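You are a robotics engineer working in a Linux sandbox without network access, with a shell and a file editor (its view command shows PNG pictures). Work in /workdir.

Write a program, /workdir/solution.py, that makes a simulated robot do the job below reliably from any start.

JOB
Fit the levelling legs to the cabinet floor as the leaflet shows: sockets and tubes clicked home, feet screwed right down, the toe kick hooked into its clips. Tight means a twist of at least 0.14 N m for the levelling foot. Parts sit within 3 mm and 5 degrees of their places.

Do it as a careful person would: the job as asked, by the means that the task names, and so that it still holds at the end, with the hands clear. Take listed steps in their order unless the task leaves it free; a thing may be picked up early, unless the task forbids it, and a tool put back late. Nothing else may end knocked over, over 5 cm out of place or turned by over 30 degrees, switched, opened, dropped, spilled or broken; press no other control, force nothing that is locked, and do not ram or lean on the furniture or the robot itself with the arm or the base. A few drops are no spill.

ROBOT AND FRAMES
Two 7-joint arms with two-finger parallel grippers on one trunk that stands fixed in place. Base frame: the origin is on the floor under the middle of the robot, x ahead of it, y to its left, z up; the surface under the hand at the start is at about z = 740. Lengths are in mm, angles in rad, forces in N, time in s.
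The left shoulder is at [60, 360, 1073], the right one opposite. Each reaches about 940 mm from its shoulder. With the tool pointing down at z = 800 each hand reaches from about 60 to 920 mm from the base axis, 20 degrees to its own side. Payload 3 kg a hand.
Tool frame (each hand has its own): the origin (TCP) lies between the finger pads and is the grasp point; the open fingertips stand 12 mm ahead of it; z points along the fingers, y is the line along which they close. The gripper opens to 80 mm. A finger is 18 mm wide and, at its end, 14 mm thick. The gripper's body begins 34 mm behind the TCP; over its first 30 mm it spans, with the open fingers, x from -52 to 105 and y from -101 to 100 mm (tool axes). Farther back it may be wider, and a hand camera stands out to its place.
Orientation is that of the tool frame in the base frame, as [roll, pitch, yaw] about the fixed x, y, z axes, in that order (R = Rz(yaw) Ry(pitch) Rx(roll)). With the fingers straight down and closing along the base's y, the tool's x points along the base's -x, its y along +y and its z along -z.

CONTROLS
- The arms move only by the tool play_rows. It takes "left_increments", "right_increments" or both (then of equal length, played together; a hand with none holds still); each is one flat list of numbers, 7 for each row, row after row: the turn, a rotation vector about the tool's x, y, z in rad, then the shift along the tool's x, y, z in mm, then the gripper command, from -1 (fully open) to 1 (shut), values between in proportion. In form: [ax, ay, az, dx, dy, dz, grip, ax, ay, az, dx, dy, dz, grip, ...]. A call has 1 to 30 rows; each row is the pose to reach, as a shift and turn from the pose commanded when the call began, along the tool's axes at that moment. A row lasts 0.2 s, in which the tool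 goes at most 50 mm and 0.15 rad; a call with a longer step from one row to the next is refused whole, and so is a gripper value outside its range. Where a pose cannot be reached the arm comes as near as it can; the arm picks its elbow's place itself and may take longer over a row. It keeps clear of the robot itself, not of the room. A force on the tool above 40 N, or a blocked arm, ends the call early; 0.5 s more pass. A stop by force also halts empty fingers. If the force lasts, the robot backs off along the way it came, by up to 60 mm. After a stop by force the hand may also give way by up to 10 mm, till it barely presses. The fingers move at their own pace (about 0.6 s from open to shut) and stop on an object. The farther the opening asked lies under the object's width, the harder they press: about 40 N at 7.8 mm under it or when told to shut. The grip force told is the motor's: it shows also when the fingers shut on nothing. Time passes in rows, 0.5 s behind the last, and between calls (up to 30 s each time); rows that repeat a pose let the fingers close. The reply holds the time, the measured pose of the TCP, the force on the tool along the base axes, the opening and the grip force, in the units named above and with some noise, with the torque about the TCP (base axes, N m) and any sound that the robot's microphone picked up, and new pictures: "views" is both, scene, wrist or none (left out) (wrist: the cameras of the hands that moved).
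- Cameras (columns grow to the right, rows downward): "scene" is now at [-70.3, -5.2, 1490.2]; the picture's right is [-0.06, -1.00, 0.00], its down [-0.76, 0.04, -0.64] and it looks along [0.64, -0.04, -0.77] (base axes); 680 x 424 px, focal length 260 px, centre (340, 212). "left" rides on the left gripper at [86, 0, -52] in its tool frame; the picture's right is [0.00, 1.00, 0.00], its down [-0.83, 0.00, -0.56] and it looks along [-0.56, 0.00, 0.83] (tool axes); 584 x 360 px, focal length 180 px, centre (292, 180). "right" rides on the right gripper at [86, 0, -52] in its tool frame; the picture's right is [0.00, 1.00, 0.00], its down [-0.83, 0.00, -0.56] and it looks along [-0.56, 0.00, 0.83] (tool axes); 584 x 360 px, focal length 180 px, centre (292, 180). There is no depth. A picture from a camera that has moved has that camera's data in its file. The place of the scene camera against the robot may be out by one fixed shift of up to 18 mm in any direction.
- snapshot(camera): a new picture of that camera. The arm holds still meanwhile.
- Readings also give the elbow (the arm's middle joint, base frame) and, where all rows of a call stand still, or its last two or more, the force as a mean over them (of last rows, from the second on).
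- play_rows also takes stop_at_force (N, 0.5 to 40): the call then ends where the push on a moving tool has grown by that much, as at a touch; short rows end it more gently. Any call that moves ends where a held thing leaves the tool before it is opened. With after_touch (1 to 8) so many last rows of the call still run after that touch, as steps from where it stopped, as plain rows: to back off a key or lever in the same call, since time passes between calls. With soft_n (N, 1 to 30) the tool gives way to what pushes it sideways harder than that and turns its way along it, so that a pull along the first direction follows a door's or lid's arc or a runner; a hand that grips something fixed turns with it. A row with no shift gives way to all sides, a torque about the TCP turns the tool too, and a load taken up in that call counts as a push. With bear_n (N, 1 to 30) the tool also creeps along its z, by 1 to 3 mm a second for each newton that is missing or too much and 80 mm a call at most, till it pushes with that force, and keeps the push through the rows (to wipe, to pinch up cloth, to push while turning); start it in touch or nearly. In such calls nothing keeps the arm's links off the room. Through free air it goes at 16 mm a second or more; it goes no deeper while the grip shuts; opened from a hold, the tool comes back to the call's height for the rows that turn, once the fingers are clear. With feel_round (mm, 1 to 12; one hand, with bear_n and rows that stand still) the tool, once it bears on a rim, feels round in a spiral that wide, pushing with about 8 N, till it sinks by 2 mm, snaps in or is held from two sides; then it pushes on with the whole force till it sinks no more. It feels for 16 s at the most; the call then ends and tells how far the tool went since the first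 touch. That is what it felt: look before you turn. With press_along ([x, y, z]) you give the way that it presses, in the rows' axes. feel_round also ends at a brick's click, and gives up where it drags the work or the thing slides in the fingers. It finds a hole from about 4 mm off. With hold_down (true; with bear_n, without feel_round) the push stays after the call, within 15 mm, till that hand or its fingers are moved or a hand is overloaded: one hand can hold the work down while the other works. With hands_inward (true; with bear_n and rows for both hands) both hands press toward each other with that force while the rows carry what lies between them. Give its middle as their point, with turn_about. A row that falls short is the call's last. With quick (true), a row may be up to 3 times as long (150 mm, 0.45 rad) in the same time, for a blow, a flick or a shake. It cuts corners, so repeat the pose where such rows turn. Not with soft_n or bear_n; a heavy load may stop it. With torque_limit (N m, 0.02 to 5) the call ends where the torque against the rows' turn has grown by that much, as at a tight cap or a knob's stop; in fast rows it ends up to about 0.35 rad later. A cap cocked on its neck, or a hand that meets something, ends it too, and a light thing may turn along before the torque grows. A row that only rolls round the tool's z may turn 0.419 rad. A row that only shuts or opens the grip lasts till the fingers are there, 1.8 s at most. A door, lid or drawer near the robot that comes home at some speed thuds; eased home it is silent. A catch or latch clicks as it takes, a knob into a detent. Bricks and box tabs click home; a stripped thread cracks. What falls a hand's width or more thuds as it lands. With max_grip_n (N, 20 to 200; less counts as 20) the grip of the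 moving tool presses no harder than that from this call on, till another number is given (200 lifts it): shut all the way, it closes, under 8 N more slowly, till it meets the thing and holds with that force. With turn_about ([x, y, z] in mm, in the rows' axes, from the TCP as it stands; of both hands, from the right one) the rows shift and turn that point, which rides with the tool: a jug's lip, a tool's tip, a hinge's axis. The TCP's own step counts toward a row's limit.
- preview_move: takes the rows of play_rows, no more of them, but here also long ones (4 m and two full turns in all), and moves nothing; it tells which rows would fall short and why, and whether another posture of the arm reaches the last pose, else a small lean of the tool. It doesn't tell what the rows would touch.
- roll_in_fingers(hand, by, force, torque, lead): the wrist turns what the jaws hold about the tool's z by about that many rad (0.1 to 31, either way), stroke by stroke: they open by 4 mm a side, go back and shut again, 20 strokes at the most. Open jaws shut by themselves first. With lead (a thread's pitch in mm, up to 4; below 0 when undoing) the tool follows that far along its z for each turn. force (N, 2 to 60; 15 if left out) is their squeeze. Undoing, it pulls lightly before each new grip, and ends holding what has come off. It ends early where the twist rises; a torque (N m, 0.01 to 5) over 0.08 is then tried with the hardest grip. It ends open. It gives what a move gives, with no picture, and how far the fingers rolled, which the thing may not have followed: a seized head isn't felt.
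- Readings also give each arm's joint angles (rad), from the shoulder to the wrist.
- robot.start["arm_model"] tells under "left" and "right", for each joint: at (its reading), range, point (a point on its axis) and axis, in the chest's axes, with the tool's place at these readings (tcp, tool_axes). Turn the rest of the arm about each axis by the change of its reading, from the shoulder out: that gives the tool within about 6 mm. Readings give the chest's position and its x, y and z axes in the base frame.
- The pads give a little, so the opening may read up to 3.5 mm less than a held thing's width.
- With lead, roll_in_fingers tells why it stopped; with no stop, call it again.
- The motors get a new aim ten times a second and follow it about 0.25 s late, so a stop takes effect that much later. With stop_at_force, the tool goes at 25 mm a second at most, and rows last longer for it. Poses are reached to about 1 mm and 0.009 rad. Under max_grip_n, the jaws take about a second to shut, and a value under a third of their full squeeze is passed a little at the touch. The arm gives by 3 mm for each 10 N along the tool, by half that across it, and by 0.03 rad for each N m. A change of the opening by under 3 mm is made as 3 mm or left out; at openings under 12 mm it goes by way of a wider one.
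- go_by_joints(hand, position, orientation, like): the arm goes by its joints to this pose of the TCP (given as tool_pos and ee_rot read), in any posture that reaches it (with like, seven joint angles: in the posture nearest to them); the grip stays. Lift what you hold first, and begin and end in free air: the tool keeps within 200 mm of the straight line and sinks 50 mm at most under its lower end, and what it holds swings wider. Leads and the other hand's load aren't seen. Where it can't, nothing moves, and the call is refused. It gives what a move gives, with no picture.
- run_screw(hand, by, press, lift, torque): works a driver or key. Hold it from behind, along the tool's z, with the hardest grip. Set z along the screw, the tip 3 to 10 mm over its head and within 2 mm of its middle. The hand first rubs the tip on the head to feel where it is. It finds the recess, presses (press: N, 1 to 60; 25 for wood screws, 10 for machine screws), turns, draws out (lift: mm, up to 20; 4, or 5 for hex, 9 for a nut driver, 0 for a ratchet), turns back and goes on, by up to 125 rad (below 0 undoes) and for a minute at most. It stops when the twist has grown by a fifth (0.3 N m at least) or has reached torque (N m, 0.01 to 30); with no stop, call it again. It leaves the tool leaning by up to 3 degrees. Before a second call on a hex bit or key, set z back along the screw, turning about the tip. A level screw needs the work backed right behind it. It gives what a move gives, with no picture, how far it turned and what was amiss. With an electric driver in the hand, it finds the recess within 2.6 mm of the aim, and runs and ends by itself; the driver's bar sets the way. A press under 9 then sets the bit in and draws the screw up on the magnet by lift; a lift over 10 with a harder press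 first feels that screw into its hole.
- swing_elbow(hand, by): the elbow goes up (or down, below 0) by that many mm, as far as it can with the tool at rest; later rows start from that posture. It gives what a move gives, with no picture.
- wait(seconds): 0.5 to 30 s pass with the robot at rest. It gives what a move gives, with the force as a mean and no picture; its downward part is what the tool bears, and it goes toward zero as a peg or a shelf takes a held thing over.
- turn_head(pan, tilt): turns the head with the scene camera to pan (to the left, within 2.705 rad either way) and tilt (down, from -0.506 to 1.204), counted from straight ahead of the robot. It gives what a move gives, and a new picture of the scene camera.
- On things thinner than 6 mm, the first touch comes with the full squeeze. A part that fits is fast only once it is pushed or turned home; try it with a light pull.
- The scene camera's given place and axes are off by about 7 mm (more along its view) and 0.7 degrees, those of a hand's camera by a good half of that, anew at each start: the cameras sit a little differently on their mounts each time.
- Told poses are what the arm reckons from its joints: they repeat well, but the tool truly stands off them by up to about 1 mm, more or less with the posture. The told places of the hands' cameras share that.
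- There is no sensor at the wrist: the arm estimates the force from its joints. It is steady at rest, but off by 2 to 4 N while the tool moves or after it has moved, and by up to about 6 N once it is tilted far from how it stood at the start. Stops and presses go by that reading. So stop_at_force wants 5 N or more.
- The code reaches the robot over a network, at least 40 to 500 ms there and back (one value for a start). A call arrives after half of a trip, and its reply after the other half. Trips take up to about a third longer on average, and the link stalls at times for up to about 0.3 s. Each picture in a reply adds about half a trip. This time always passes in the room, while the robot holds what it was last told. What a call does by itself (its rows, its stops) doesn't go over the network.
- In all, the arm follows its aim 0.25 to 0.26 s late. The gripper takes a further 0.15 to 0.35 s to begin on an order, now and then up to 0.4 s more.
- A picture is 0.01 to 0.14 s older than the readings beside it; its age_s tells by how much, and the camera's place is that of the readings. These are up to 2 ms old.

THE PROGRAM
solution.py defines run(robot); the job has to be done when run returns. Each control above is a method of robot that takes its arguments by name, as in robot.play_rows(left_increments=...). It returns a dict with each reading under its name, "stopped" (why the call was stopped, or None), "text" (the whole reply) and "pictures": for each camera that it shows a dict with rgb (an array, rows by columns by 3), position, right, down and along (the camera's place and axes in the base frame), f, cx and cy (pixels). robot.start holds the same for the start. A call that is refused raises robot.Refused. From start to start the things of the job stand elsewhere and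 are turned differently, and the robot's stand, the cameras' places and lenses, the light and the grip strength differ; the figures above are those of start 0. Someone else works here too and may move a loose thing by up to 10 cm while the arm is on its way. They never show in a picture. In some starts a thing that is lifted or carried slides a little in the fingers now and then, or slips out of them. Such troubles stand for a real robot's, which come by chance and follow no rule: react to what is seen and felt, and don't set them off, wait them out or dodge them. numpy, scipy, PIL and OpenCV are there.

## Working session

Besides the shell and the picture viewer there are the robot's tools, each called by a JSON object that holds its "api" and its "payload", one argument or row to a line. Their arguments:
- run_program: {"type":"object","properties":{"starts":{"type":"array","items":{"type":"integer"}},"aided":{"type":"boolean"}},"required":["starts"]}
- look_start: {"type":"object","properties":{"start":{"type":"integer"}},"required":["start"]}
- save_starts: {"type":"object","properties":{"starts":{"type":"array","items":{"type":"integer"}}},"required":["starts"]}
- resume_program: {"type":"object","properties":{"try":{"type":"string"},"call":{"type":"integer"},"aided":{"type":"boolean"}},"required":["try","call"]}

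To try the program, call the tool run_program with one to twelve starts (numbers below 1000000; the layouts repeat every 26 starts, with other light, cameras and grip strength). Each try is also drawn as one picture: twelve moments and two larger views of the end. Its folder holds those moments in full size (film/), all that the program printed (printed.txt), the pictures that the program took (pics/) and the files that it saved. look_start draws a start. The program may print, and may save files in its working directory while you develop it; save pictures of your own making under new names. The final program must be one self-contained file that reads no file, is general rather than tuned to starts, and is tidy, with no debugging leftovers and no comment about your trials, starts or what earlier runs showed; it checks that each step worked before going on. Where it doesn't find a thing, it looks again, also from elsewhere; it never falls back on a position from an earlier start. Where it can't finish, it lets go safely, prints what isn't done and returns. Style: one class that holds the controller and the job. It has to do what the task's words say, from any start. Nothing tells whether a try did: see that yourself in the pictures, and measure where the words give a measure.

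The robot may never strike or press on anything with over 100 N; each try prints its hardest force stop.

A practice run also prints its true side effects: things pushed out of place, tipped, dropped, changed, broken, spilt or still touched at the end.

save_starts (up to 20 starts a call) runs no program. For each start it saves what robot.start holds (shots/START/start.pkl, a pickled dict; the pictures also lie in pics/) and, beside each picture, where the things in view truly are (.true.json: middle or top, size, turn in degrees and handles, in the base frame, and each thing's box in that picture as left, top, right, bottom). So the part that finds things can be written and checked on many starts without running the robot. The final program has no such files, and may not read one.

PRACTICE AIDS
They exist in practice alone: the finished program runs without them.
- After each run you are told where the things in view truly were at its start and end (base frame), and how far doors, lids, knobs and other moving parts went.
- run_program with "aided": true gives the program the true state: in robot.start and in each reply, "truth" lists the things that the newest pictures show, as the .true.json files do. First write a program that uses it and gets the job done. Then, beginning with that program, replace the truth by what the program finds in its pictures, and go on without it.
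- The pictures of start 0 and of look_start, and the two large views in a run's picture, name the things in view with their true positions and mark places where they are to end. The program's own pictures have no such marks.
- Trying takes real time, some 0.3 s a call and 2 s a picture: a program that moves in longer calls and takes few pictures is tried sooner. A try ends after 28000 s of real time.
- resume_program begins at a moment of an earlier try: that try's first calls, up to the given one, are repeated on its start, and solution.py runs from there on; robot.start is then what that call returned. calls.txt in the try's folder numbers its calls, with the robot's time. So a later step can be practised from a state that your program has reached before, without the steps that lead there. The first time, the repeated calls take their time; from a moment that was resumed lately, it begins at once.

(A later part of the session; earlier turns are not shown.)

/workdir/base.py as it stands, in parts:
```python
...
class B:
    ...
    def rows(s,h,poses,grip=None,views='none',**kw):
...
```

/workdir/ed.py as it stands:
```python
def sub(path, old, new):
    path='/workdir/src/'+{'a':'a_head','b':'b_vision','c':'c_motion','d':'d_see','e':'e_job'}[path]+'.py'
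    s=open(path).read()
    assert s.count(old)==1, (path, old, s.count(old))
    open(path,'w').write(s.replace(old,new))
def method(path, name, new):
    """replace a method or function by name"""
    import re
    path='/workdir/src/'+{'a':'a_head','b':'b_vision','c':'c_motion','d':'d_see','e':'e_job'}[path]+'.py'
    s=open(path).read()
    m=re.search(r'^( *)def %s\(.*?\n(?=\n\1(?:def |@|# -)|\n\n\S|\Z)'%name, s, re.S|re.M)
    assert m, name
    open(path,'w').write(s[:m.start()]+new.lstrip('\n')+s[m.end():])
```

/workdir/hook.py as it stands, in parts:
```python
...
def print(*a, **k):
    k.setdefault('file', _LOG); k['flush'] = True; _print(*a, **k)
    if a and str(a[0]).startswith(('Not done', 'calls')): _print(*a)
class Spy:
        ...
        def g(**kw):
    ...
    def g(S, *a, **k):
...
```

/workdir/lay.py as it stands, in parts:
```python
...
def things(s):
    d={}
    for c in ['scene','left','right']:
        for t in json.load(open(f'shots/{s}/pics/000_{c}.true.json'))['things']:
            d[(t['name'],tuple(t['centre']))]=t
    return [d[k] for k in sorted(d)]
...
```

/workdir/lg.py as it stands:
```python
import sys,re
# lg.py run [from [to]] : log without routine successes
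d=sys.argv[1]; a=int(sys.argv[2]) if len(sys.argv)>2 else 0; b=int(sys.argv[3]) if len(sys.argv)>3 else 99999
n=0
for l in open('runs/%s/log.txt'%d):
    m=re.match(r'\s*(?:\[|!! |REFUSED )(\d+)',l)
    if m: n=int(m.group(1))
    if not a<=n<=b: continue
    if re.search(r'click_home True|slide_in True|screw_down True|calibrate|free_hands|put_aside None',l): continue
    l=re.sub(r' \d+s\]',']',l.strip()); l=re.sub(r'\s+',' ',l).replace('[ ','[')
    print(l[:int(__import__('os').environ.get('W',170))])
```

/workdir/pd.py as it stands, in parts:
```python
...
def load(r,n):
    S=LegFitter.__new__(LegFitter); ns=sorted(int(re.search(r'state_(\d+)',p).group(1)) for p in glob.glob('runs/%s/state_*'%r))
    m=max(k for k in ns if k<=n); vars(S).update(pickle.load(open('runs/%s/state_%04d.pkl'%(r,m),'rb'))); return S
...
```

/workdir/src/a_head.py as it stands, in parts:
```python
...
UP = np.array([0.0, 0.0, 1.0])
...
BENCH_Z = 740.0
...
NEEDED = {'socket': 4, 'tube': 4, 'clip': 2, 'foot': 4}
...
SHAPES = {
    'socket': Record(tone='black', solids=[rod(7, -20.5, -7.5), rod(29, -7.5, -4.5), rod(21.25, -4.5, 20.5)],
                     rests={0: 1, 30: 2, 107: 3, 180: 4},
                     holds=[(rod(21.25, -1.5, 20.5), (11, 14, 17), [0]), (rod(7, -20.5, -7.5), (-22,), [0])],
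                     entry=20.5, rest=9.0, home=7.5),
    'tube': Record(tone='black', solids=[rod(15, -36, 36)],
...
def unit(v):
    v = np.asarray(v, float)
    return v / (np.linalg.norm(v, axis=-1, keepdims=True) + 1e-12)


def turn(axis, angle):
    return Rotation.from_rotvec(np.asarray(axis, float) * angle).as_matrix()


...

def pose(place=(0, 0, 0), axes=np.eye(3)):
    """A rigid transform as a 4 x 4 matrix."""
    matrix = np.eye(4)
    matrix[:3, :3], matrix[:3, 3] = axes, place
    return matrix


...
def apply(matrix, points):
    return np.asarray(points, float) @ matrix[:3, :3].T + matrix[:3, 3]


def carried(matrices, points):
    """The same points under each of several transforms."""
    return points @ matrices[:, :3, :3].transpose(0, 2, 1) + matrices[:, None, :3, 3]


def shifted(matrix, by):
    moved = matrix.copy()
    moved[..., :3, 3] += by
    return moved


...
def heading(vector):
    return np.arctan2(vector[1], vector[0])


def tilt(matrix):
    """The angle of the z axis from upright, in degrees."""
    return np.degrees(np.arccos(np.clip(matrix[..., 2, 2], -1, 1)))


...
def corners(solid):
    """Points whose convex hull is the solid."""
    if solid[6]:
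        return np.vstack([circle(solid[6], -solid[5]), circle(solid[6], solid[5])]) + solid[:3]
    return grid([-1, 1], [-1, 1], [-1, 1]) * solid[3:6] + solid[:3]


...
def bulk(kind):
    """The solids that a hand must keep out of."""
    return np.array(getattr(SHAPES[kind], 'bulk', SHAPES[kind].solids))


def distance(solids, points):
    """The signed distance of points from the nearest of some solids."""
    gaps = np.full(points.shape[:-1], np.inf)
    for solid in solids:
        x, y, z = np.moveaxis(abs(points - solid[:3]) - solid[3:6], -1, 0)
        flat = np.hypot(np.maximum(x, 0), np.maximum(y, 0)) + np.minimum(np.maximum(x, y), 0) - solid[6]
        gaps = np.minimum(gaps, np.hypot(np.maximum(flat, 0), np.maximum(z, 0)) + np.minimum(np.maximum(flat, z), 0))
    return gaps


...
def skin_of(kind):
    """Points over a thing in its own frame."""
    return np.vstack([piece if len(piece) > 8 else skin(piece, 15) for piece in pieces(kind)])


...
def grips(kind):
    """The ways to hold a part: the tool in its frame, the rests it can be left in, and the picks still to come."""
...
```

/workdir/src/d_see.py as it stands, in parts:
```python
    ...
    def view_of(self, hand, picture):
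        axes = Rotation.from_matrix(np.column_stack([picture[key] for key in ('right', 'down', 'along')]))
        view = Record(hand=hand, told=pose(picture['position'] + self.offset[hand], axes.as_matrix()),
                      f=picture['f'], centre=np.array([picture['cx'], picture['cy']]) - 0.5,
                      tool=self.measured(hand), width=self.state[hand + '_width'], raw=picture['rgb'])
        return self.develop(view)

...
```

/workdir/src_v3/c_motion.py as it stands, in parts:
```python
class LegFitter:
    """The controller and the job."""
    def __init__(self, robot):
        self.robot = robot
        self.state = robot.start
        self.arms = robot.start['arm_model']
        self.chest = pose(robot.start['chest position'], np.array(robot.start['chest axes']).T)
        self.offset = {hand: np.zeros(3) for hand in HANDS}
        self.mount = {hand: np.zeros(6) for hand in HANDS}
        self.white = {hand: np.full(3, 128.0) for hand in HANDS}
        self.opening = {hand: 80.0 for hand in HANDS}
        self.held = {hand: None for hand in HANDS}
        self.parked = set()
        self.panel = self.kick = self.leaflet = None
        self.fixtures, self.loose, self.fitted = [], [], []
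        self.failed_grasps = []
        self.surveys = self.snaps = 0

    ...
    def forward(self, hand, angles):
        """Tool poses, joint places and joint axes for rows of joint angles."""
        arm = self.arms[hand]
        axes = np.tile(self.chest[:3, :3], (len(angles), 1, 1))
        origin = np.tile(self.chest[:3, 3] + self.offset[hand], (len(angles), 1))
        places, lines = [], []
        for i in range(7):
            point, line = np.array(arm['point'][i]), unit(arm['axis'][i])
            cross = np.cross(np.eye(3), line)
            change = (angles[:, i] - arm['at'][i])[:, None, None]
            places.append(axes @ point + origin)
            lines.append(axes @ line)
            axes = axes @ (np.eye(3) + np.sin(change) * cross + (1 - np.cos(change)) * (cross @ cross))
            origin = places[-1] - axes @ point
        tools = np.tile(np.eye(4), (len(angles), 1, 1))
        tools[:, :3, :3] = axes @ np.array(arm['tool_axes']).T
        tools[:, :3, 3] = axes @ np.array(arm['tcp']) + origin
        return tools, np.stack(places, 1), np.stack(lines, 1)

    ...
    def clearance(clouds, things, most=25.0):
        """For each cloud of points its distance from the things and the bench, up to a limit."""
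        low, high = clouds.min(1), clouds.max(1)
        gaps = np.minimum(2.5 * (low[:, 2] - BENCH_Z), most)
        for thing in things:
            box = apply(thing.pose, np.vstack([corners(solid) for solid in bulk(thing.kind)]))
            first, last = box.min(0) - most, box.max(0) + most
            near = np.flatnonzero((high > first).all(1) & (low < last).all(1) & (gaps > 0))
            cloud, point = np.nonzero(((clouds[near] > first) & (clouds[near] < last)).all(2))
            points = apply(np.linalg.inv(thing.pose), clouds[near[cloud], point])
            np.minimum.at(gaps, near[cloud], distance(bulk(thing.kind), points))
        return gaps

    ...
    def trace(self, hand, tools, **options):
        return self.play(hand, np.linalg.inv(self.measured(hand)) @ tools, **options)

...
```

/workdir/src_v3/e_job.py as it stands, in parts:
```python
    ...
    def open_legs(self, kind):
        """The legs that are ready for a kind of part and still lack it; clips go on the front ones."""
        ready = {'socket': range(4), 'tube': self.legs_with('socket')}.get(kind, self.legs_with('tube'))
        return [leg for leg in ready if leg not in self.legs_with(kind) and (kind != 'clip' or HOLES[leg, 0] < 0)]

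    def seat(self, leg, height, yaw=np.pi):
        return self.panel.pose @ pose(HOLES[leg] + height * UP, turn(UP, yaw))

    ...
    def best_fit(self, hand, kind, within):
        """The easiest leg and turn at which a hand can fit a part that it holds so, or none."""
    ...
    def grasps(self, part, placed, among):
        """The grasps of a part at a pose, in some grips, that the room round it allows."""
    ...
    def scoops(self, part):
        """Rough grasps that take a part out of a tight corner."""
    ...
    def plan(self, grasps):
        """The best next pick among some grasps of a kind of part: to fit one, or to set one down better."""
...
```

View /workdir/tmp/o.png

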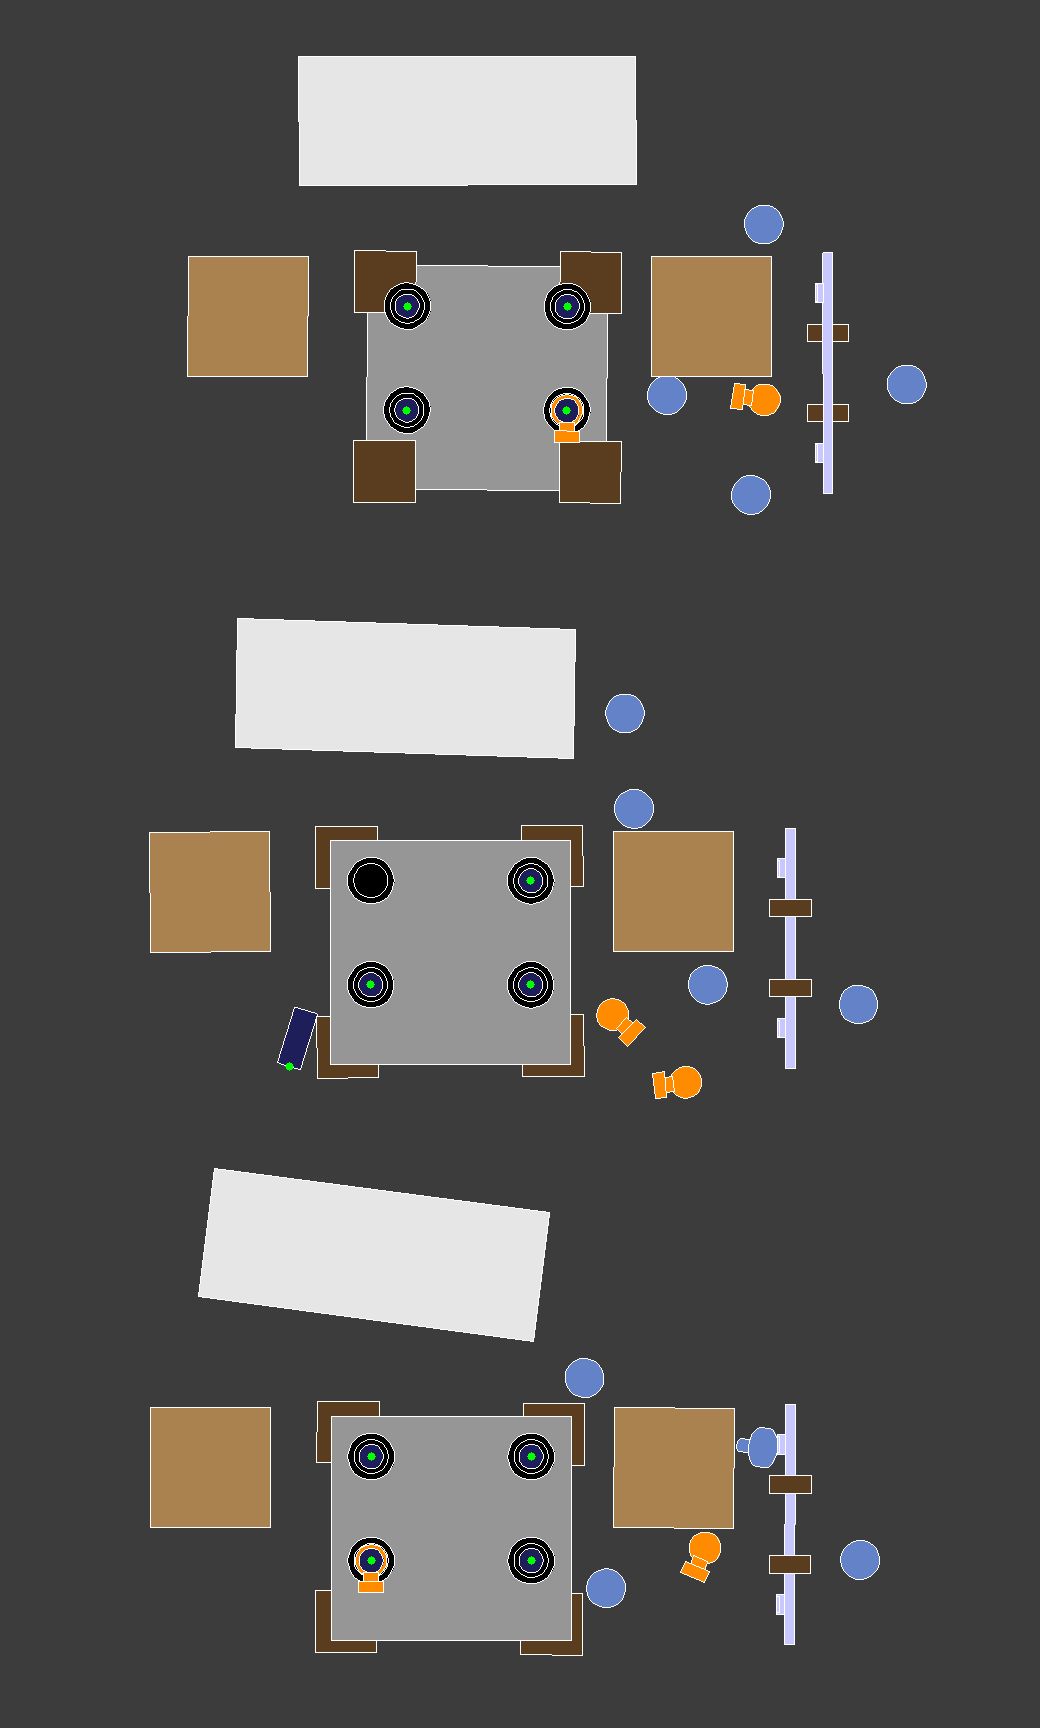

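```bash
cd /workdir && cat lay.py | head -20; python3 - <<'E'
from lay import things
for s in (3,4):
    print(s)
    for t in things(s): print({k:v for k,v in t.items() if k not in('box',)})
E
```

```text
import json,pickle,sys
def things(s):
    d={}
    for c in ['scene','left','right']:
        for t in json.load(open(f'shots/{s}/pics/000_{c}.true.json'))['things']:
            d[(t['name'],tuple(t['centre']))]=t
    return [d[k] for k in sorted(d)]
if __name__=='__main__':
  for s in map(int,sys.argv[1:]):
    st=pickle.load(open(f'shots/{s}/start.pkl','rb'))
    print('==',s,st['left_tool_pos'],st['right_tool_pos'])
    last=None
    for t in things(s):
        if t['name']!=last: print('\n  ' if last else '  ',t['name'][-8:],end=': '); last=t['name']
        print('(%d %d %d y%d t%d)'%(*t['centre'],t['yaw'],t['tilt']),end=' ')
    print()
3
{'name': 'cabinet floor panel', 'centre': [610.0, 40.0, 749.0], 'size': [300.0, 280.0, 18.0], 'yaw': -90.0, 'tilt': 0, 'foot_top_z': [740.0, 758.0]}
{'name': 'leg socket', 'centre': [641.0, 384.0, 766.0], 'size': [58.0, 58.0, 41.0], 'yaw': -90.0, 'tilt': 0, 'foot_top_z': [746.0, 787.0]}
{'name': 'leg socket', 'centre': [679.0, 229.0, 761.0], 'size': [58.0, 58.0, 41.0], 'yaw': 8.0, 'tilt': 30, 'foot_top_z': [726.0, 795.0]}
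{'name': 'leg socket', 'centre': [788.0, 247.0, 761.0], 'size': [58.0, 58.0, 41.0], 'yaw': -145.0, 'tilt': 30, 'foot_top_z': [726.0, 795.0]}
{'name': 'leg socket', 'centre': [885.0, 360.0, 760.0], 'size': [58.0, 58.0, 41.0], 'yaw': -79.0, 'tilt': 0, 'foot_top_z': [740.0, 781.0]}
{'name': 'leg tube', 'centre': [477.0, 408.0, 755.0], 'size': [30.0, 30.0, 72.0], 'yaw': 146.0, 'tilt': 90, 'foot_top_z': [740.0, 770.0]}
{'name': 'leg tube', 'centre': [482.0, 273.0, 755.0], 'size': [30.0, 30.0, 72.0], 'yaw': 49.0, 'tilt': 90, 'foot_top_z': [740.0, 770.0]}
{'name': 'leg tube', 'centre': [577.0, 300.0, 755.0], 'size': [30.0, 30.0, 72.0], 'yaw': 65.0, 'tilt': 90, 'foot_top_z': [740.0, 770.0]}
{'name': 'leg tube', 'centre': [623.0, 473.0, 755.0], 'size': [30.0, 30.0, 72.0], 'yaw': 150.0, 'tilt': 90, 'foot_top_z': [740.0, 770.0]}
{'name': 'levelling foot', 'centre': [463.0, -289.0, 760.0], 'size': [49.0, 49.0, 40.0], 'yaw': -37.0, 'tilt': 0, 'foot_top_z': [740.0, 780.0]}
{'name': 'levelling foot', 'centre': [587.0, -184.0, 760.0], 'size': [49.0, 49.0, 40.0], 'yaw': 21.0, 'tilt': 0, 'foot_top_z': [740.0, 780.0]}
{'name': 'levelling foot', 'centre': [600.0, -484.0, 760.0], 'size': [49.0, 49.0, 40.0], 'yaw': 86.0, 'tilt': 0, 'foot_top_z': [740.0, 780.0]}
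{'name': 'levelling foot', 'centre': [801.0, -305.0, 760.0], 'size': [49.0, 49.0, 40.0], 'yaw': 161.0, 'tilt': 0, 'foot_top_z': [740.0, 780.0]}
{'name': 'toe kick board', 'centre': [615.0, -380.0, 791.0], 'size': [300.0, 22.0, 92.0], 'yaw': 0.0, 'tilt': 0, 'foot_top_z': [745.0, 837.0]}
{'name': 'toe kick clip', 'centre': [470.0, -182.0, 749.0], 'size': [40.0, 60.0, 18.0], 'yaw': 180.0, 'tilt': 0, 'foot_top_z': [740.0, 758.0]}
{'name': 'toe kick clip', 'centre': [582.0, -295.0, 749.0], 'size': [40.0, 60.0, 18.0], 'yaw': 173.0, 'tilt': 0, 'foot_top_z': [740.0, 758.0]}
4
{'name': 'cabinet floor panel', 'centre': [610.0, 90.0, 749.0], 'size': [300.0, 280.0, 18.0], 'yaw': -90.0, 'tilt': 0, 'foot_top_z': [740.0, 758.0]}
{'name': 'leg socket', 'centre': [588.0, 299.0, 761.0], 'size': [58.0, 58.0, 41.0], 'yaw': 97.0, 'tilt': 30, 'foot_top_z': [723.0, 799.0]}
{'name': 'leg socket', 'centre': [641.0, 434.0, 766.0], 'size': [58.0, 58.0, 41.0], 'yaw': -90.0, 'tilt': 0, 'foot_top_z': [746.0, 787.0]}
{'name': 'leg socket', 'centre': [729.0, 434.0, 766.0], 'size': [58.0, 58.0, 41.0], 'yaw': -90.0, 'tilt': 0, 'foot_top_z': [746.0, 787.0]}
{'name': 'leg socket', 'centre': [734.0, 292.0, 761.0], 'size': [58.0, 58.0, 41.0], 'yaw': 173.0, 'tilt': 30, 'foot_top_z': [726.0, 795.0]}
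{'name': 'leg tube', 'centre': [471.0, 360.0, 755.0], 'size': [30.0, 30.0, 72.0], 'yaw': 72.0, 'tilt': 90, 'foot_top_z': [740.0, 770.0]}
{'name': 'leg tube', 'centre': [489.0, 503.0, 755.0], 'size': [30.0, 30.0, 72.0], 'yaw': 168.0, 'tilt': 90, 'foot_top_z': [740.0, 770.0]}
{'name': 'leg tube', 'centre': [506.0, 280.0, 755.0], 'size': [30.0, 30.0, 72.0], 'yaw': -17.0, 'tilt': 90, 'foot_top_z': [740.0, 770.0]}
{'name': 'leg tube', 'centre': [556.0, 407.0, 755.0], 'size': [30.0, 30.0, 72.0], 'yaw': -102.0, 'tilt': 90, 'foot_top_z': [740.0, 770.0]}
{'name': 'levelling foot', 'centre': [544.0, -420.0, 760.0], 'size': [49.0, 49.0, 40.0], 'yaw': -170.0, 'tilt': 0, 'foot_top_z': [740.0, 780.0]}
{'name': 'levelling foot', 'centre': [569.0, -232.0, 760.0], 'size': [49.0, 49.0, 40.0], 'yaw': 134.0, 'tilt': 0, 'foot_top_z': [740.0, 780.0]}
{'name': 'levelling foot', 'centre': [788.0, -140.0, 760.0], 'size': [49.0, 49.0, 40.0], 'yaw': -59.0, 'tilt': 0, 'foot_top_z': [740.0, 780.0]}
{'name': 'levelling foot', 'centre': [907.0, -129.0, 760.0], 'size': [49.0, 49.0, 40.0], 'yaw': -134.0, 'tilt': 0, 'foot_top_z': [740.0, 780.0]}
{'name': 'toe kick board', 'centre': [615.0, -330.0, 791.0], 'size': [300.0, 22.0, 92.0], 'yaw': 0.0, 'tilt': 0, 'foot_top_z': [745.0, 837.0]}
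{'name': 'toe kick clip', 'centre': [446.0, -194.0, 749.0], 'size': [40.0, 60.0, 18.0], 'yaw': -172.0, 'tilt': 0, 'foot_top_z': [740.0, 758.0]}
{'name': 'toe kick clip', 'centre': [524.0, -121.0, 749.0], 'size': [40.0, 60.0, 18.0], 'yaw': -43.0, 'tilt': 0, 'foot_top_z': [740.0, 758.0]}
```

```bash
cd /workdir && cat > tmp/t1.py <<'E'
from pd import *
from lay import things
for s in (2,3,4,5,7,8,9,10,11,12,13,14):
    r='017_start%d'%s; ns=sorted(int(re.search(r'state_(\d+)',p).group(1)) for p in glob.glob('runs/%s/state_*'%r))
    S=load(r,ns[1]); T=things(s); out=[]
    for p in S.loose:
        if tilt(p.pose)>15 and p.kind!='tube':
            t=min(T,key=lambda t:np.linalg.norm(p.pose[:3,3]-t['centre'])); out.append('%s t%d/%d d%d'%(p.kind[0],tilt(p.pose),t['tilt'],(np.degrees(heading(p.pose[:3,2]))-t['yaw'])%360))
    L=S.leaflet.pose; P=S.panel.pose
    print(s,len(T),out,'leaf',(L[:3,3]-P[:3,3]).round(),np.degrees(heading(L[:3,0])).round(), [(t.pose[:3,3]-P[:3,3]).round().tolist() for t in S.fixtures if t.kind=='rack'])
print([len(things(s)) for s in range(26)])
E
PYTHONPATH=. python3 tmp/t1.py
```

```text
Traceback (most recent call last):
  File "/workdir/tmp/t1.py", line 1, in <module>
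    from pd import *
  File "/workdir/pd.py", line 1, in <module>
    from rv import *
  File "/workdir/rv.py", line 2, in <module>
    exec(''.join(open('src/%s.py'%n).read() for n in('a_head','b_vision','c_motion','d_see','e_job')))
    ~~~~^^^^^^^^^^^^^^^^^^^^^^^^^^^^^^^^^^^^^^^^^^^^^^^^^^^^^^^^^^^^^^^^^^^^^^^^^^^^^^^^^^^^^^^^^^^^^^
  File "<string>", line 11, in <module>
ModuleNotFoundError: No module named 'cv2'
```

```bash
cd /workdir && echo $PYTHONPATH; cp tmp/t1.py t1.py; python3 t1.py
```

```text
2 16 ['f t173/5 d295', 's t30/30 d120'] leaf [ 269. -118.  -15.] 5.0 [[75.0, 299.0, 1.0], [75.0, -280.0, 7.0]]
3 16 ['s t30/30 d259', 's t30/30 d79'] leaf [240.  25. -16.] 0.0 [[76.0, 300.0, 1.0], [75.0, -280.0, 7.0]]
4 16 ['s t30/30 d99', 's t30/30 d52'] leaf [247.  57. -17.] -1.0 [[74.0, 300.0, 1.0], [74.0, -280.0, 7.0]]
5 16 ['s t30/30 d168', 's t29/30 d36', 'f t59/59 d159'] leaf [244.  -3. -15.] -2.0 [[75.0, 300.0, 1.0], [75.0, -280.0, 7.0]]Traceback (most recent call last):
  File "/workdir/t1.py", line 5, in <module>
    S=load(r,ns[1]); T=things(s); out=[]
             ~~^^^
IndexError: list index out of range
```

```bash
cd /workdir && cat > dry.py <<'E'
from pd import *
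from lay import things
class Fake:
    def __init__(s,n): s.start=pickle.load(open(f'shots/{n}/start.pkl','rb'))
def world(s,rng):
    T=things(s); S=LegFitter(Fake(s)); c=np.array([t for t in T if 'panel' in t['name']][0]['centre'])+[0,0,9]
    S.panel=Record(kind='panel',pose=pose(c)); S.fixtures=[S.panel,Record(kind='jig',pose=pose(c)),Record(kind='rack',pose=pose(c+[75,300,1])),Record(kind='rack',pose=pose(c+[75,-280,7]))]
    k=[t for t in T if 'board' in t['name']][0]; S.kick=Record(kind='kick',pose=pose(np.array(k['centre'])-[0,5,0]),views=[]); S.fixtures+=[S.kick,Record(kind='holder',pose=S.kick.pose)]
    S.leaflet=Record(kind='leaflet',pose=pose(c+[250,0,-18],turn([0,1,0],-np.pi/3))); S.fixtures.append(S.leaflet)
    for t in T:
        kind=t['name'].split()[-1]
        if kind not in NEEDED: continue
        y=np.radians(t['yaw'])
        if kind=='clip': R=turn(UP,y-np.pi/2); P=pose(np.array(t['centre'])-R@[10.3,0,0],R)
        elif kind=='tube': P=pose(t['centre'],turn(UP,y+np.pi)@turn([0,1,0],np.radians(t['tilt'])))
        else:
            C=[pose(t['centre'],turn(UP,a)@turn([0,1,0],np.radians(t['tilt']))) for a in rng.uniform(0,6.3,8)]
            P=max(C,key=lambda P:min(2,S.clearance(apply(P,skin_of(kind))[None]+[0,0,.01],S.fixtures)[0] if 0 else min(distance(bulk(f.kind),apply(np.linalg.inv(f.pose)@P,skin_of(kind))).min() for f in S.fixtures)))
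        S.loose.append(Record(kind=kind,pose=P,views=[],vote=3,tries=0))
    return S
def dry(S,K,tag):
    for kind in NEEDED:
        if kind not in K:
            S.loose=[q for q in S.loose if q.kind!=kind]; S.fitted+=[Record(kind=kind,leg=l,pose=S.seat(l,SHAPES[kind].home)) for l in S.open_legs(kind)]; continue
        out=[]
        for _ in range(16):
            if not S.open_legs(kind): break
            Q=[q for q in S.loose if q.kind==kind]; p=S.next_plan(Q) if hasattr(S,'next_plan') else (S.plan([g for q in Q for g in S.grasps(q,q.pose,grips(kind))]) or S.plan([g for q in Q for g in S.scoops(q)]))
            if p is None:
                out.append('NONE'+str([q.pose[:3,3].round().tolist() for q in Q])); pickle.dump({k:v for k,v in vars(S).items() if k!='robot'},open('tmp/stuck/%s_%s.pkl'%(tag,kind),'wb'))
                S.loose=[q for q in S.loose if q.kind!=kind]; S.fitted+=[Record(kind=kind,leg=l,pose=S.seat(l,SHAPES[kind].home)) for l in S.open_legs(kind)]; break
            if hasattr(p,'shift'):
                p.part.pose=shifted(p.part.pose,p.shift); out.append('SHOVE%s'%p.shift[:2].round()); continue
            txt='%s%d/%dg%d'%(p.hand[0]+'ROUGH%d'%p.grip.width*p.grip.rough,tilt(p.part.pose),180-tilt(p.tool),p.gap)
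            if p.rest is None:
                f=S.best_fit(p.hand,kind,np.linalg.inv(p.grip.tool)); S.loose=[q for q in S.loose if q is not p.part]
                S.fitted.append(Record(kind=kind,leg=f.leg,pose=S.seat(f.leg,SHAPES[kind].home))); out.append(txt+'>L')
            else:
                p.part.pose=p.place.pose; out.append(txt+'>r%d'%(tilt(p.rest.pose)))
        o=' '.join(out)
        if os.environ.get('ALL') or re.search(r'NONE|ROUGH|SHOVE|g[2-3]>',o): print(tag,kind,' '.join(x for x in out if os.environ.get('ALL') or re.search(r'NONE|ROUGH|SHOVE|g[2-3]>',x)),'(%d picks)'%len(out),flush=True)
if __name__=='__main__':
    os.makedirs('tmp/stuck',exist_ok=True); K=os.environ.get('K','socket,tube,clip,foot').split(',')
    for s in map(int,sys.argv[1:]):
        t0=time.time(); dry(world(s,np.random.default_rng(s)),K,str(s))
    import resource; print('maxrss',resource.getrusage(0).ru_maxrss//1024)
E
(OMP_NUM_THREADS=1 OPENBLAS_NUM_THREADS=1 python3 dry.py $(seq 0 12) > tmp/d0.txt 2>&1 &) ; time OMP_NUM_THREADS=1 OPENBLAS_NUM_THREADS=1 timeout 570 python3 dry.py $(seq 13 25) > tmp/d1.txt 2>&1; cat tmp/d0.txt tmp/d1.txt
```

```text
0 tube r89/30g2>r0 (9 picks)
1 socket l0/50g2>r0 (5 picks)
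1 tube l89/40g3>r0 (10 picks)
3 clip rROUGH400/10g3>r0 (3 picks)
4 tube l89/15g2>r89 (9 picks)
4 foot r0/0g3>L rROUGH520/39g5>r0 (5 picks)
5 foot rROUGH4459/19g6>r59 (7 picks)
13 tube l89/40g3>r0 r89/40g3>r0 (10 picks)
14 clip rROUGH600/9g7>r0 (3 picks)
14 foot r59/34g2>r59 (6 picks)
15 tube l89/40g3>r0 lROUGH4089/30g5>r89 (10 picks)
16 tube lROUGH3689/0g4>r89 (9 picks)
real	9m30.016s
user	9m0.979s
sys	0m11.133s
```

```bash
cd /workdir && pkill -f dry.py; cat tmp/d0.txt | tail -3; OMP_NUM_THREADS=1 OPENBLAS_NUM_THREADS=1 python3 -m cProfile -s tottime dry.py 3 | head -30
```

```text
4 tube l89/15g2>r89 (9 picks)
4 foot r0/0g3>L rROUGH520/39g5>r0 (5 picks)
5 foot rROUGH4459/19g6>r59 (7 picks)
3 clip rROUGH400/10g3>r0 (3 picks)
maxrss 259
         33911261 function calls (33890341 primitive calls) in 93.208 seconds

   Ordered by: internal time

   ncalls  tottime  percall  cumtime  percall filename:lineno(function)
   435513   39.756    0.000   39.756    0.000 {method 'reduce' of 'numpy.ufunc' objects}
     2292    9.248    0.004   58.957    0.026 <string>:695(clearance)
     1960    6.279    0.003    6.281    0.003 <string>:126(carried)
    13024    3.787    0.000    9.750    0.001 <string>:620(forward)
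    12806    2.635    0.000    2.762    0.000 _linalg.py:1689(svd)
    41976    2.476    0.000    3.740    0.000 <string>:192(distance)
  1165176    2.087    0.000    3.267    0.000 numeric.py:1420(normalize_axis_tuple)
   161216    2.060    0.000    6.799    0.000 numeric.py:1556(cross)
       73    1.450    0.020   66.279    0.908 <string>:1155(grasps)
   582588    1.405    0.000    5.304    0.000 numeric.py:1482(moveaxis)
    12806    1.082    0.000    4.932    0.000 <string>:108(rotvec)
      534    1.076    0.002   18.916    0.035 <string>:644(inverse)
    76560    1.030    0.000    1.030    0.000 {method 'nonzero' of 'numpy.ndarray' objects}
    93286    0.804    0.000    1.623    0.000 <string>:165(circle)
       29    0.749    0.026   26.072    0.899 <string>:1176(plan)
    94914    0.634    0.000    0.657    0.000 <string>:122(apply)
   122919    0.626    0.000    0.904    0.000 _stride_tricks_impl.py:340(_broadcast_to)
    67021    0.531    0.000    0.593    0.000 shape_base.py:380(stack)
    12272    0.502    0.000    0.624    0.000 _linalg.py:382(solve)
   277263    0.479    0.000    0.656    0.000 _twodim_base_impl.py:176(eye)
   123233    0.443    0.000    0.645    0.000 _shape_base_impl.py:628(column_stack)
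   172898    0.442    0.000    0.442    0.000 {method 'round' of 'numpy.ndarray' objects}
   772151    0.439    0.000    0.439    0.000 {built-in method numpy.array}
```

```bash
cd /workdir && python3 - <<'E'
from ed import *
method('a','carried','''
def carried(matrices, points):
    """The same points under each of several transforms."""
    matrices = matrices.astype(np.float32)
    return np.swapaxes(matrices[:, :3, :3] @ points.T.astype(np.float32) + matrices[:, :3, 3:], 1, 2)
''')
sub('a','''def distance(solids, points):''','''@cache
def bulk_corners(kind):
    return np.vstack([corners(solid) for solid in bulk(kind)])


def distance(solids, points):''')
sub('c','''        low, high = clouds.min(1), clouds.max(1)
        gaps = np.minimum(2.5 * (low[:, 2] - BENCH_Z), most)
        for thing in things:
            box = apply(thing.pose, np.vstack([corners(solid) for solid in bulk(thing.kind)]))
            first, last = box.min(0) - most, box.max(0) + most
            near = np.flatnonzero((high > first).all(1) & (low < last).all(1) & (gaps > 0))
            cloud, point = np.nonzero(((clouds[near] > first) & (clouds[near] < last)).all(2))
''','''        low, high, rows = clouds.min(1), clouds.max(1), np.swapaxes(clouds, 1, 2)
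        gaps = np.minimum(2.5 * (low[:, 2] - BENCH_Z), most).astype(float)
        for thing in things:
            box = apply(thing.pose, bulk_corners(thing.kind)).astype(np.float32)
            first, last = box.min(0) - most, box.max(0) + most
            near = np.flatnonzero((high > first).all(1) & (low < last).all(1) & (gaps > 0))
            if not len(near):
                continue
            cloud, point = np.nonzero(((rows[near] > first[:, None]) & (rows[near] < last[:, None])).all(1))
''')
sub('c','''            point, line = np.array(arm['point'][i]), unit(arm['axis'][i])
            cross = np.cross(np.eye(3), line)
''','''            point, (x, y, z) = np.array(arm['point'][i]), unit(arm['axis'][i])
            cross = np.array([[0, -z, y], [z, 0, -x], [-y, x, 0]])
''')
sub('c','lines.append(axes @ line)','lines.append(axes @ [x, y, z])')
E
OMP_NUM_THREADS=1 OPENBLAS_NUM_THREADS=1 python3 -m cProfile -s tottime dry.py 3 | head -18; python3 -c "
import numpy, scipy, cv2; print(numpy.__version__, scipy.__version__, cv2.__version__)"
```

```text
3 clip rROUGH400/10g3>r0 (3 picks)
maxrss 177
         17387845 function calls (17371606 primitive calls) in 29.761 seconds

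   Ordered by: internal time

   ncalls  tottime  percall  cumtime  percall filename:lineno(function)
    13024    3.476    0.000    5.307    0.000 <string>:626(forward)
    12806    2.393    0.000    2.499    0.000 _linalg.py:1689(svd)
     2292    2.242    0.001    6.427    0.003 <string>:701(clearance)
   402959    2.041    0.000    2.041    0.000 {method 'reduce' of 'numpy.ufunc' objects}
     1960    1.806    0.001    1.823    0.001 <string>:126(carried)
       73    1.267    0.017   12.489    0.171 <string>:1163(grasps)
     9422    1.225    0.000    1.518    0.000 <string>:198(distance)
    44006    0.942    0.000    0.942    0.000 {method 'nonzero' of 'numpy.ndarray' objects}
    70048    0.935    0.000    2.899    0.000 numeric.py:1556(cross)
      534    0.932    0.002   12.682    0.024 <string>:650(inverse)
    12806    0.916    0.000    4.312    0.000 <string>:108(rotvec)
2.3.5 1.16.1 4.12.0
```

```bash
cd /workdir && python3 - <<'E'
from ed import *
sub('c',"axes @ np.array(arm['tool_axes']).T","axes @ squared(arm['tool_axes'])")
sub('c',"np.array(robot.start['chest axes']).T)","squared(robot.start['chest axes']))")
sub('a','''def pose(place''','''def squared(axes):
    """The rotation matrix nearest to three given axes."""
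    return Rotation.from_matrix(np.transpose(axes)).as_matrix()


def pose(place''')
sub('d','''        axes = Rotation.from_matrix(np.column_stack([picture[key] for key in ('right', 'down', 'along')]))
        view = Record(hand=hand, told=pose(picture['position'] + self.offset[hand], axes.as_matrix()),
''','''        axes = squared([picture[key] for key in ('right', 'down', 'along')])
        view = Record(hand=hand, told=pose(picture['position'] + self.offset[hand], axes),
''')
E
(OMP_NUM_THREADS=1 OPENBLAS_NUM_THREADS=1 python3 dry.py $(seq 6 15) > tmp/d0.txt 2>&1 &) ; time OMP_NUM_THREADS=1 OPENBLAS_NUM_THREADS=1 timeout 570 python3 dry.py $(seq 16 25) > tmp/d1.txt 2>&1; sleep 10; cat tmp/d0.txt tmp/d1.txt
```

```text
8 foot rROUGH4837/20g5>r0 (5 picks)
10 clip rROUGH640/19g5>r0 (3 picks)
11 tube r89/30g2>r0 (7 picks)
11 foot rROUGH520/20g2>r0 (5 picks)
13 tube l89/40g3>r0 r89/40g3>r0 (10 picks)
14 clip rROUGH600/9g7>r0 (3 picks)
14 foot r59/34g2>r59 (6 picks)
15 tube l89/40g3>r0 lROUGH4089/30g5>r89 (10 picks)
maxrss 449
16 tube lROUGH3689/0g4>r89 (9 picks)
19 foot NONE[[928.0, -211.0, 760.0]] (4 picks)
20 tube r89/15g2>r89 (10 picks)
21 tube r89/15g3>r89 (10 picks)
22 tube NONE[[586.0, 250.0, 755.0]] (9 picks)
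24 foot l0/9g3>r0 (6 picks)
maxrss 463
real	3m33.413s
user	3m28.107s
sys	0m3.558s
```

```bash
cd /workdir && W=150 python3 lg.py 017_start13 280 470; awk '$1>=285 && $1<=313' runs/017_start13/trace.txt | cut -c1-220
```

```text
[285] look_in_hand moved[-0.4 -0.1 -0.8] 0.5deg w29.1 err[1.5 0.4 -2.7] dt-178
[296] click_home False
[299] look_in_hand moved[-0.1 -0.1 -0.3] 0.1deg w29.1 err[2.5 0. -2.3] dt-180
[312] click_home False
[315] look_in_hand moved[0.1 0.1 -1.1] 0.7deg w29.0 err[-0.7 1.2 -2.1] dt-179
[320] plan left tube at[543. -110. 793.] t0 lean0 gap12 cost3 -> fit
[325] confirm True tube t0 v1.5 err[0. 0.2 -3.8] dt-180
[332] look_in_hand moved[-0.6 0.1 -1.2] 0.7deg w29.0 err[1.9 -0.6 -2.7] dt-179
[347] plan left tube at[554. 243. 754.] t90 lean0 gap12 cost43 -> rest t89 lean0 at[631. -110.]
[352] confirm False tube t90 v1.0 err[1.3 -0.2 -1.3] dt0
[352] pick LOST
[383] find_parts f0 c0 c0 f0 f0 f0 t90v2
[383] plan left tube at[554. 243. 754.] t90 lean0 gap12 cost43 -> rest t89 lean0 at[631. -110.]
[389] confirm False tube t90 v1.5 err[1.4 -0.4 -0.8] dt0
[389] pick LOST
[420] find_parts c0 f0 f0 f0 c0 f0 t89v2
[420] plan left tube at[554. 243. 754.] t89 lean0 gap12 cost43 -> rest t89 lean0 at[631. -110.]
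[426] confirm False tube t89 v1.5 err[1. -0.5 -0.8] dt-0
[426] pick LOST
[458] find_parts f0 c0 f0 c0 f0 f0 t89v0
[462] confirm False tube t89 v0.0 err[252.5 119.2 -43.5] dt90
[464] confirm False tube t89 v0.0 err[252.5 119.2 -43.5] dt90
[466] confirm False tube t89 v0.0 err[252.5 119.2 -43.5] dt90
[468] confirm False tube t89 v0.0 err[252.5 119.2 -43.5] dt90
[468] plan NONE
[468] plan NONE
286 750s play_rows l {'stop_at_force': 12} 10x[ 0.5 -0.5 90.5  1. ] -> [568.0, -10.4, 850.2] F[-1.2, -1.0, 0.3] w29.1 
287 753s play_rows l {'bear_n': 8} 10x[0. 0. 0. 1.] -> [568.9, -10.3, 830.4] F[2.7, -0.5, 0.8] w29.1 
288 756s play_rows l {'bear_n': 8} 10x[0. 0. 0. 1.] -> [569.0, -10.1, 821.3] F[0.9, 0.1, 8.3] w29.1 
289 758s play_rows l {'bear_n': 16} 8x[0. 0. 0. 1.] -> [569.2, -10.4, 821.3] F[-2.2, 4.2, 16.5] w29.1 
290 761s play_rows l {'bear_n': 22} 8x[0. 0. 0. 1.] -> [569.5, -10.5, 821.3] F[-4.6, 4.1, 22.2] w29.1 
291 764s play_rows l {'bear_n': 27} 8x[0. 0. 0. 1.] -> [569.5, -10.7, 821.1] F[-4.2, 4.7, 27.4] w29.1 
292 766s play_rows l {'bear_n': 30} 8x[0. 0. 0. 1.] -> [569.7, -10.8, 821.0] F[-5.2, 5.5, 29.5] w29.1 
293 769s play_rows l {'bear_n': 30} 8x[0. 0. 0. 1.] -> [569.8, -10.8, 821.0] F[-5.2, 5.4, 29.5] w29.1 
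294 771s play_rows l  3x[  0.   -0.1 -10.6   1. ] -> [569.6, -10.7, 820.9] F[1.9, -0.3, 9.0] w29.1 
295 772s play_rows l  1x[ 0.  -0.  -3.2  1. ] -> [569.0, -10.4, 821.0] F[2.5, -1.6, 3.3] w29.1 
296 776s play_rows l {'stop_at_force': 5} 15x[ 0. -0. -6.  1.] -> [569.0, -10.3, 826.1] F[-0.4, -1.4, -0.4] w29.1 
297 778s play_rows l  5x[   1.    -0.4 -113.9    1. ] -> [568.6, -10.5, 940.7] F[-2.0, 0.6, 1.4] w29.1 
298 780s go_by_joints l   -> [568.9, -9.9, 940.4] F[-2.7, 0.0, 2.3] w29.1 
300 785s play_rows l {'stop_at_force': 12} 9x[-0.4 -0.  89.9  1. ] -> [567.7, -9.4, 850.1] F[-1.5, 0.8, 1.8] w29.1 
301 786s play_rows l {'stop_at_force': 12} 1x[-0.6 -0.9 -0.4  1. ] -> [568.5, -10.7, 850.1] F[-1.6, 1.4, 1.0] w29.1 
302 790s play_rows l {'bear_n': 8} 10x[0. 0. 0. 1.] -> [568.6, -10.8, 835.1] F[0.0, -0.8, 0.9] w29.1 
303 792s play_rows l {'bear_n': 8} 10x[0. 0. 0. 1.] -> [569.0, -10.7, 821.1] F[-3.2, -1.5, 7.2] w29.1 
304 795s play_rows l {'bear_n': 16} 8x[0. 0. 0. 1.] -> [569.5, -10.7, 820.9] F[-5.9, 0.7, 14.7] w29.1 
305 798s play_rows l {'bear_n': 22} 8x[0. 0. 0. 1.] -> [569.9, -10.9, 820.7] F[-6.7, 2.2, 22.6] w29.0 
306 800s play_rows l {'bear_n': 27} 8x[0. 0. 0. 1.] -> [570.0, -10.8, 820.6] F[-7.9, 3.3, 26.5] w29.0 
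307 803s play_rows l {'bear_n': 30} 8x[0. 0. 0. 1.] -> [570.2, -10.8, 820.5] F[-8.9, 4.0, 28.7] w29.0 
308 806s play_rows l {'bear_n': 30} 8x[0. 0. 0. 1.] -> [570.2, -10.8, 820.5] F[-9.0, 4.1, 28.6] w29.0 
309 807s play_rows l  3x[  0.    0.  -10.3   1. ] -> [570.1, -10.9, 820.5] F[-1.4, -0.1, 8.5] w29.0 
310 808s play_rows l  1x[ 0.   0.  -3.1  1. ] -> [569.6, -10.8, 820.5] F[-2.3, -2.0, 4.6] w29.0 
311 810s play_rows l  1x[ 0.   0.  -1.7  1. ] -> [569.2, -10.3, 820.5] F[-0.3, -2.9, 1.9] w29.0 
312 814s play_rows l {'stop_at_force': 5} 15x[ 0.  0. -6.  1.] -> [569.2, -10.8, 826.8] F[-1.9, -1.7, 1.1] w29.0 
313 816s play_rows l  5x[   1.     0.7 -112.9    1. ] -> [568.4, -10.6, 940.0] F[-1.4, -1.0, -0.8] w29.0 
```

```bash
cd /workdir && W=150 python3 lg.py 017_start13 150 286 | grep -v "socket"; awk '$1>=333 && $1<=346' runs/017_start13/trace.txt | cut -c1-200; ls runs/017_start13 | head -50 | tr '\n' ' '
```

```text
[153] look_in_hand moved[-1.1 -0.1 -0.9] 0.4deg w41.5 err[0.9 0.3 -1.6] dt1
[166] confirm False tube t90 v0.0 err[1.2 -0.1 -1.4] dt0
[168] confirm True tube t90 v1.0 err[1.3 -0.2 -1.3] dt0
[168] plan left tube at[478. 173. 752.] t83 lean33 gap6 cost29 -> rest t0 lean50 at[720. -111.]
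[173] confirm True tube t89 v4.3 err[0.9 -0.7 -2.5] dt-0
[180] look_in_hand moved[0.9 -0.2 1.2] 0.2deg w29.4 err[1.7 0.1 -0.4] dt0
[185] plan right tube at[720. -111. 793.] t0 lean0 gap12 cost3 -> fit
[193] confirm True tube t0 v7.3 err[-0.2 0.1 -2.5] dt0
[200] look_in_hand moved[-0.3 -0.2 0.2] 0.8deg w28.7 err[1.1 -0.4 -2. ] dt1
[211] plan right tube at[568. 129. 753.] t90 lean40 gap4 cost31 -> rest t0 lean50 at[543. -110.]
[216] confirm True tube t89 v3.0 err[-0.4 0.2 -1.6] dt-0
[223] look_in_hand moved[0.2 0. -0. ] 0.2deg w29.2 err[-0.2 -0.3 -1. ] dt-1
[229] plan left tube at[543. -110. 793.] t0 lean0 gap12 cost3 -> fit
[237] confirm True tube t0 v6.0 err[-0.8 -0.1 -2.5] dt0
[244] look_in_hand moved[-0.5 0.1 -0.7] 1.2deg w29.5 err[1.6 0. -1.7] dt0
[255] plan left tube at[541. 77. 754.] t90 lean40 gap10 cost27 -> rest t0 lean50 at[631. -165.]
[260] confirm True tube t90 v3.5 err[0.7 -1. -1.2] dt0
[267] look_in_hand moved[-0. 0. 0.8] 0.4deg w29.0 err[-0.1 -1.2 -1.5] dt-178
[273] plan left tube at[631. -165. 793.] t0 lean0 gap12 cost3 -> fit
[278] confirm True tube t0 v3.5 err[1.1 -1. -3.4] dt-180
[285] look_in_hand moved[-0.4 -0.1 -0.8] 0.5deg w29.1 err[1.5 0.4 -2.7] dt-178
333 870s play_rows l {'stop_at_force': 12} 10x[ 1.2  0.4 90.4  1. ] -> [567.6, -9.9, 850.0] F[-1.1, -1.2, 0.7] w29.0 
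334 873s play_rows l {'bear_n': 8} 10x[0. 0. 0. 1.] -> [569.0, -10.1, 837.8] F[2.9, -0.4, 1.3] w29.0 
335 876s play_rows l {'bear_n': 8} 10x[0. 0. 0. 1.] -> [569.0, -10.0, 826.9] F[-1.0, -1.2, 3.2] w29.0 
336 879s play_rows l {'bear_n': 8} 10x[0. 0. 0. 1.] -> [568.8, -10.2, 821.6] F[-2.4, 0.9, 7.0] w29.0 
337 882s play_rows l {'bear_n': 16} 8x[0. 0. 0. 1.] -> [568.9, -10.3, 821.5] F[-5.7, 2.1, 15.2] w29.0 
338 885s play_rows l {'bear_n': 22} 8x[0. 0. 0. 1.] -> [568.8, -10.4, 821.5] F[-5.7, 2.9, 20.6] w29.0 
339 887s play_rows l {'bear_n': 27} 8x[0. 0. 0. 1.] -> [569.0, -10.6, 821.5] F[-7.6, 4.3, 26.6] w29.0 
340 890s play_rows l {'bear_n': 30} 8x[0. 0. 0. 1.] -> [569.2, -10.9, 821.4] F[-8.8, 5.2, 28.6] w29.0 
341 893s play_rows l {'bear_n': 30} 8x[0. 0. 0. 1.] -> [569.4, -10.9, 821.3] F[-9.0, 5.5, 28.8] w29.0 
342 895s play_rows l  3x[  0.1  -0.  -10.4   1. ] -> [569.2, -10.8, 821.3] F[-1.6, -0.3, 8.6] w29.0 
343 896s play_rows l  1x[ 0.  -0.  -3.1  1. ] -> [568.6, -10.3, 821.5] F[0.4, -0.9, 2.7] w29.0 
344 899s play_rows l {'stop_at_force': 5} 16x[ 0.1 -0.  -6.   1. ] -> [568.3, -9.6, 823.8] F[-1.1, -1.5, 0.6] w29.0 ["stopped in row 12 (left hand): the force on the tool changed by as much as was ask
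345 902s play_rows l  5x[ 0.   0.   0.  -0.1] -> [567.5, -9.4, 823.7] F[-2.4, -0.3, 1.7] w46.0 
346 904s play_rows l  4x[  0.    0.  -45.   -0.1] -> [568.6, -9.5, 868.8] F[-0.6, 0.1, 1.6] w46.0 
calls.txt film film.png log.txt pics printed.txt solution.py state_0049.pkl state_0072.pkl state_0096.pkl state_0119.pkl state_0137.pkl state_0168.pkl state_0185.pkl state_0211.pkl state_0229.pkl state_0255.pkl state_0273.pkl state_0320.pkl state_0347.pkl state_0383.pkl state_0420.pkl state_0458.pkl state_0468.pkl state_0498.pkl state_0503.pkl state_0539.pkl state_0577.pkl state_0614.pkl state_0652.pkl state_0689.pkl state_0726.pkl state_0764.pkl state_0774.pkl state_0804.pkl state_0809.pkl state_0845.pkl state_0883.pkl state_0920.pkl state_0958.pkl state_0968.pkl state_0998.pkl state_1003.pkl state_1039.pkl state_1077.pkl state_1114.pkl state_1152.pkl state_1190.pkl state_1227.pkl state_1266.pkl 
```

```bash
cd /workdir && cat > t1.py <<'E'
import glob,re
import numpy as np
res=[]
for f in sorted(glob.glob('runs/01[3-7]_start*/trace.txt')):
    L=open(f).read().split('\n'); seq=[]; kind='?'
    for l in L:
        m=re.search(r'plan \w+ (?:ROUGH )?(\w+)',l)
        if m: kind=m.group(1)
        m=re.match(r"(\d+) \d+s play_rows \w \{'bear_n': (\d+)\}.*-> \[.*?, .*?, (.*?)\] F\[.*?, .*?, (.*?)\]",l)
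        if m: seq.append((int(m.group(2)),float(m.group(3)),'snap' in l,int(m.group(1))))
        if 'click_home' in l:
            z0=[z for f_,z,s,n in seq if f_==8][-1]; sn=[f_ for f_,z,s,n in seq if s]
            res.append((kind,sn[0] if sn else None,round(z0-seq[-1][1],1),'True' in l,f[5:16],seq[-1][3])); seq=[]
        if 'plan' in l: seq=[]
from collections import Counter
for k in('socket','tube'):
    R=[r for r in res if r[0]==k]; print(k,len(R),Counter(r[1] for r in R)); print(' drops',np.percentile([r[2] for r in R if r[1]],[0,5,25,50,100])); print([r for r in R if not r[1]])
E
python3 t1.py; cat show.py | head -40
```

```text
socket 52 Counter({22: 43, 27: 8, 16: 1})
 drops [0.8   0.955 1.1   1.2   2.   ]
[]
tube 44 Counter({22: 25, 16: 16, None: 3})
 drops [0.7 0.8 1.  1.1 1.5]
[('tube', None, 0.3, False, '017_start13', 293), ('tube', None, 0.6, False, '017_start13', 308), ('tube', None, 0.3, True, '017_start13', 341)]
# show.py mode run:n ...
import sys; args=sys.argv[2:]; sys.argv=sys.argv[:2]
exec(open('ev.py').read().split("if __name__")[0])
from rv import draw,crop
ims=[]
for a in args:
    r,n=a.split(':'); cases,V=pickle.load(open(glob.glob('tmp/set/*_start%s.pkl'%r)[-1] if '_' not in r else 'tmp/set/%s.pkl'%r,'rb')); c=[c for c in cases if c['n']==int(n) and c['type']==sys.argv[1]][0]
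    S=c['state']; vs=[mk(S,V[k]) for k in c['views']]; kind=c['kind']
    if c['type']=='confirm':
        part=min([p for p in S.things() if p.kind==kind],key=lambda p:apart(p.pose,c['pose'])[0]); part.views=[]; P0=part.pose; ok=S.confirm(part,vs); P=part.pose; us=[S.unhidden(v,part) for v in vs]
    else:
        v=vs[0]; S.look=lambda hand:v; S.held={v.hand:Record(part=Record(kind=kind),within=c['nominal'])}; P0=v.tool@c['nominal']; ok=S.look_in_hand(v.hand) is not None; P=v.tool@S.held[v.hand].within; us=vs
    print(a,ok,'prior',tc(kind,P0)-c['truth']['centre'],'now',tc(kind,P)-c['truth']['centre'],'t',round(tilt(P)),c['truth']['tilt'],'share %.2f %.2f fill %.2f'%(fit_outline(us,kind,P0,[1e-4]*6,(2,))[1],fit_outline(us,kind,P,[1e-4]*6,(2,))[1],filled(us,kind,P)))
    for v in vs[-int(os.environ.get('NV',2)):]:
        d=np.linalg.norm(v.place-P[:3,3]); z=int(np.clip(d/45,1,5)); ims.append(crop(v,P[:3,3],[(kind,P),(kind,P0)],r=180//z,z=z))
ims=[cv2.resize(i,(360,360)) for i in ims]; ims+=[np.zeros_like(ims[0])]*(-len(ims)%4)
cv2.imwrite('tmp/o.png',np.vstack([np.hstack(ims[i:i+4]) for i in range(0,len(ims),4)])[...,::-1])
```

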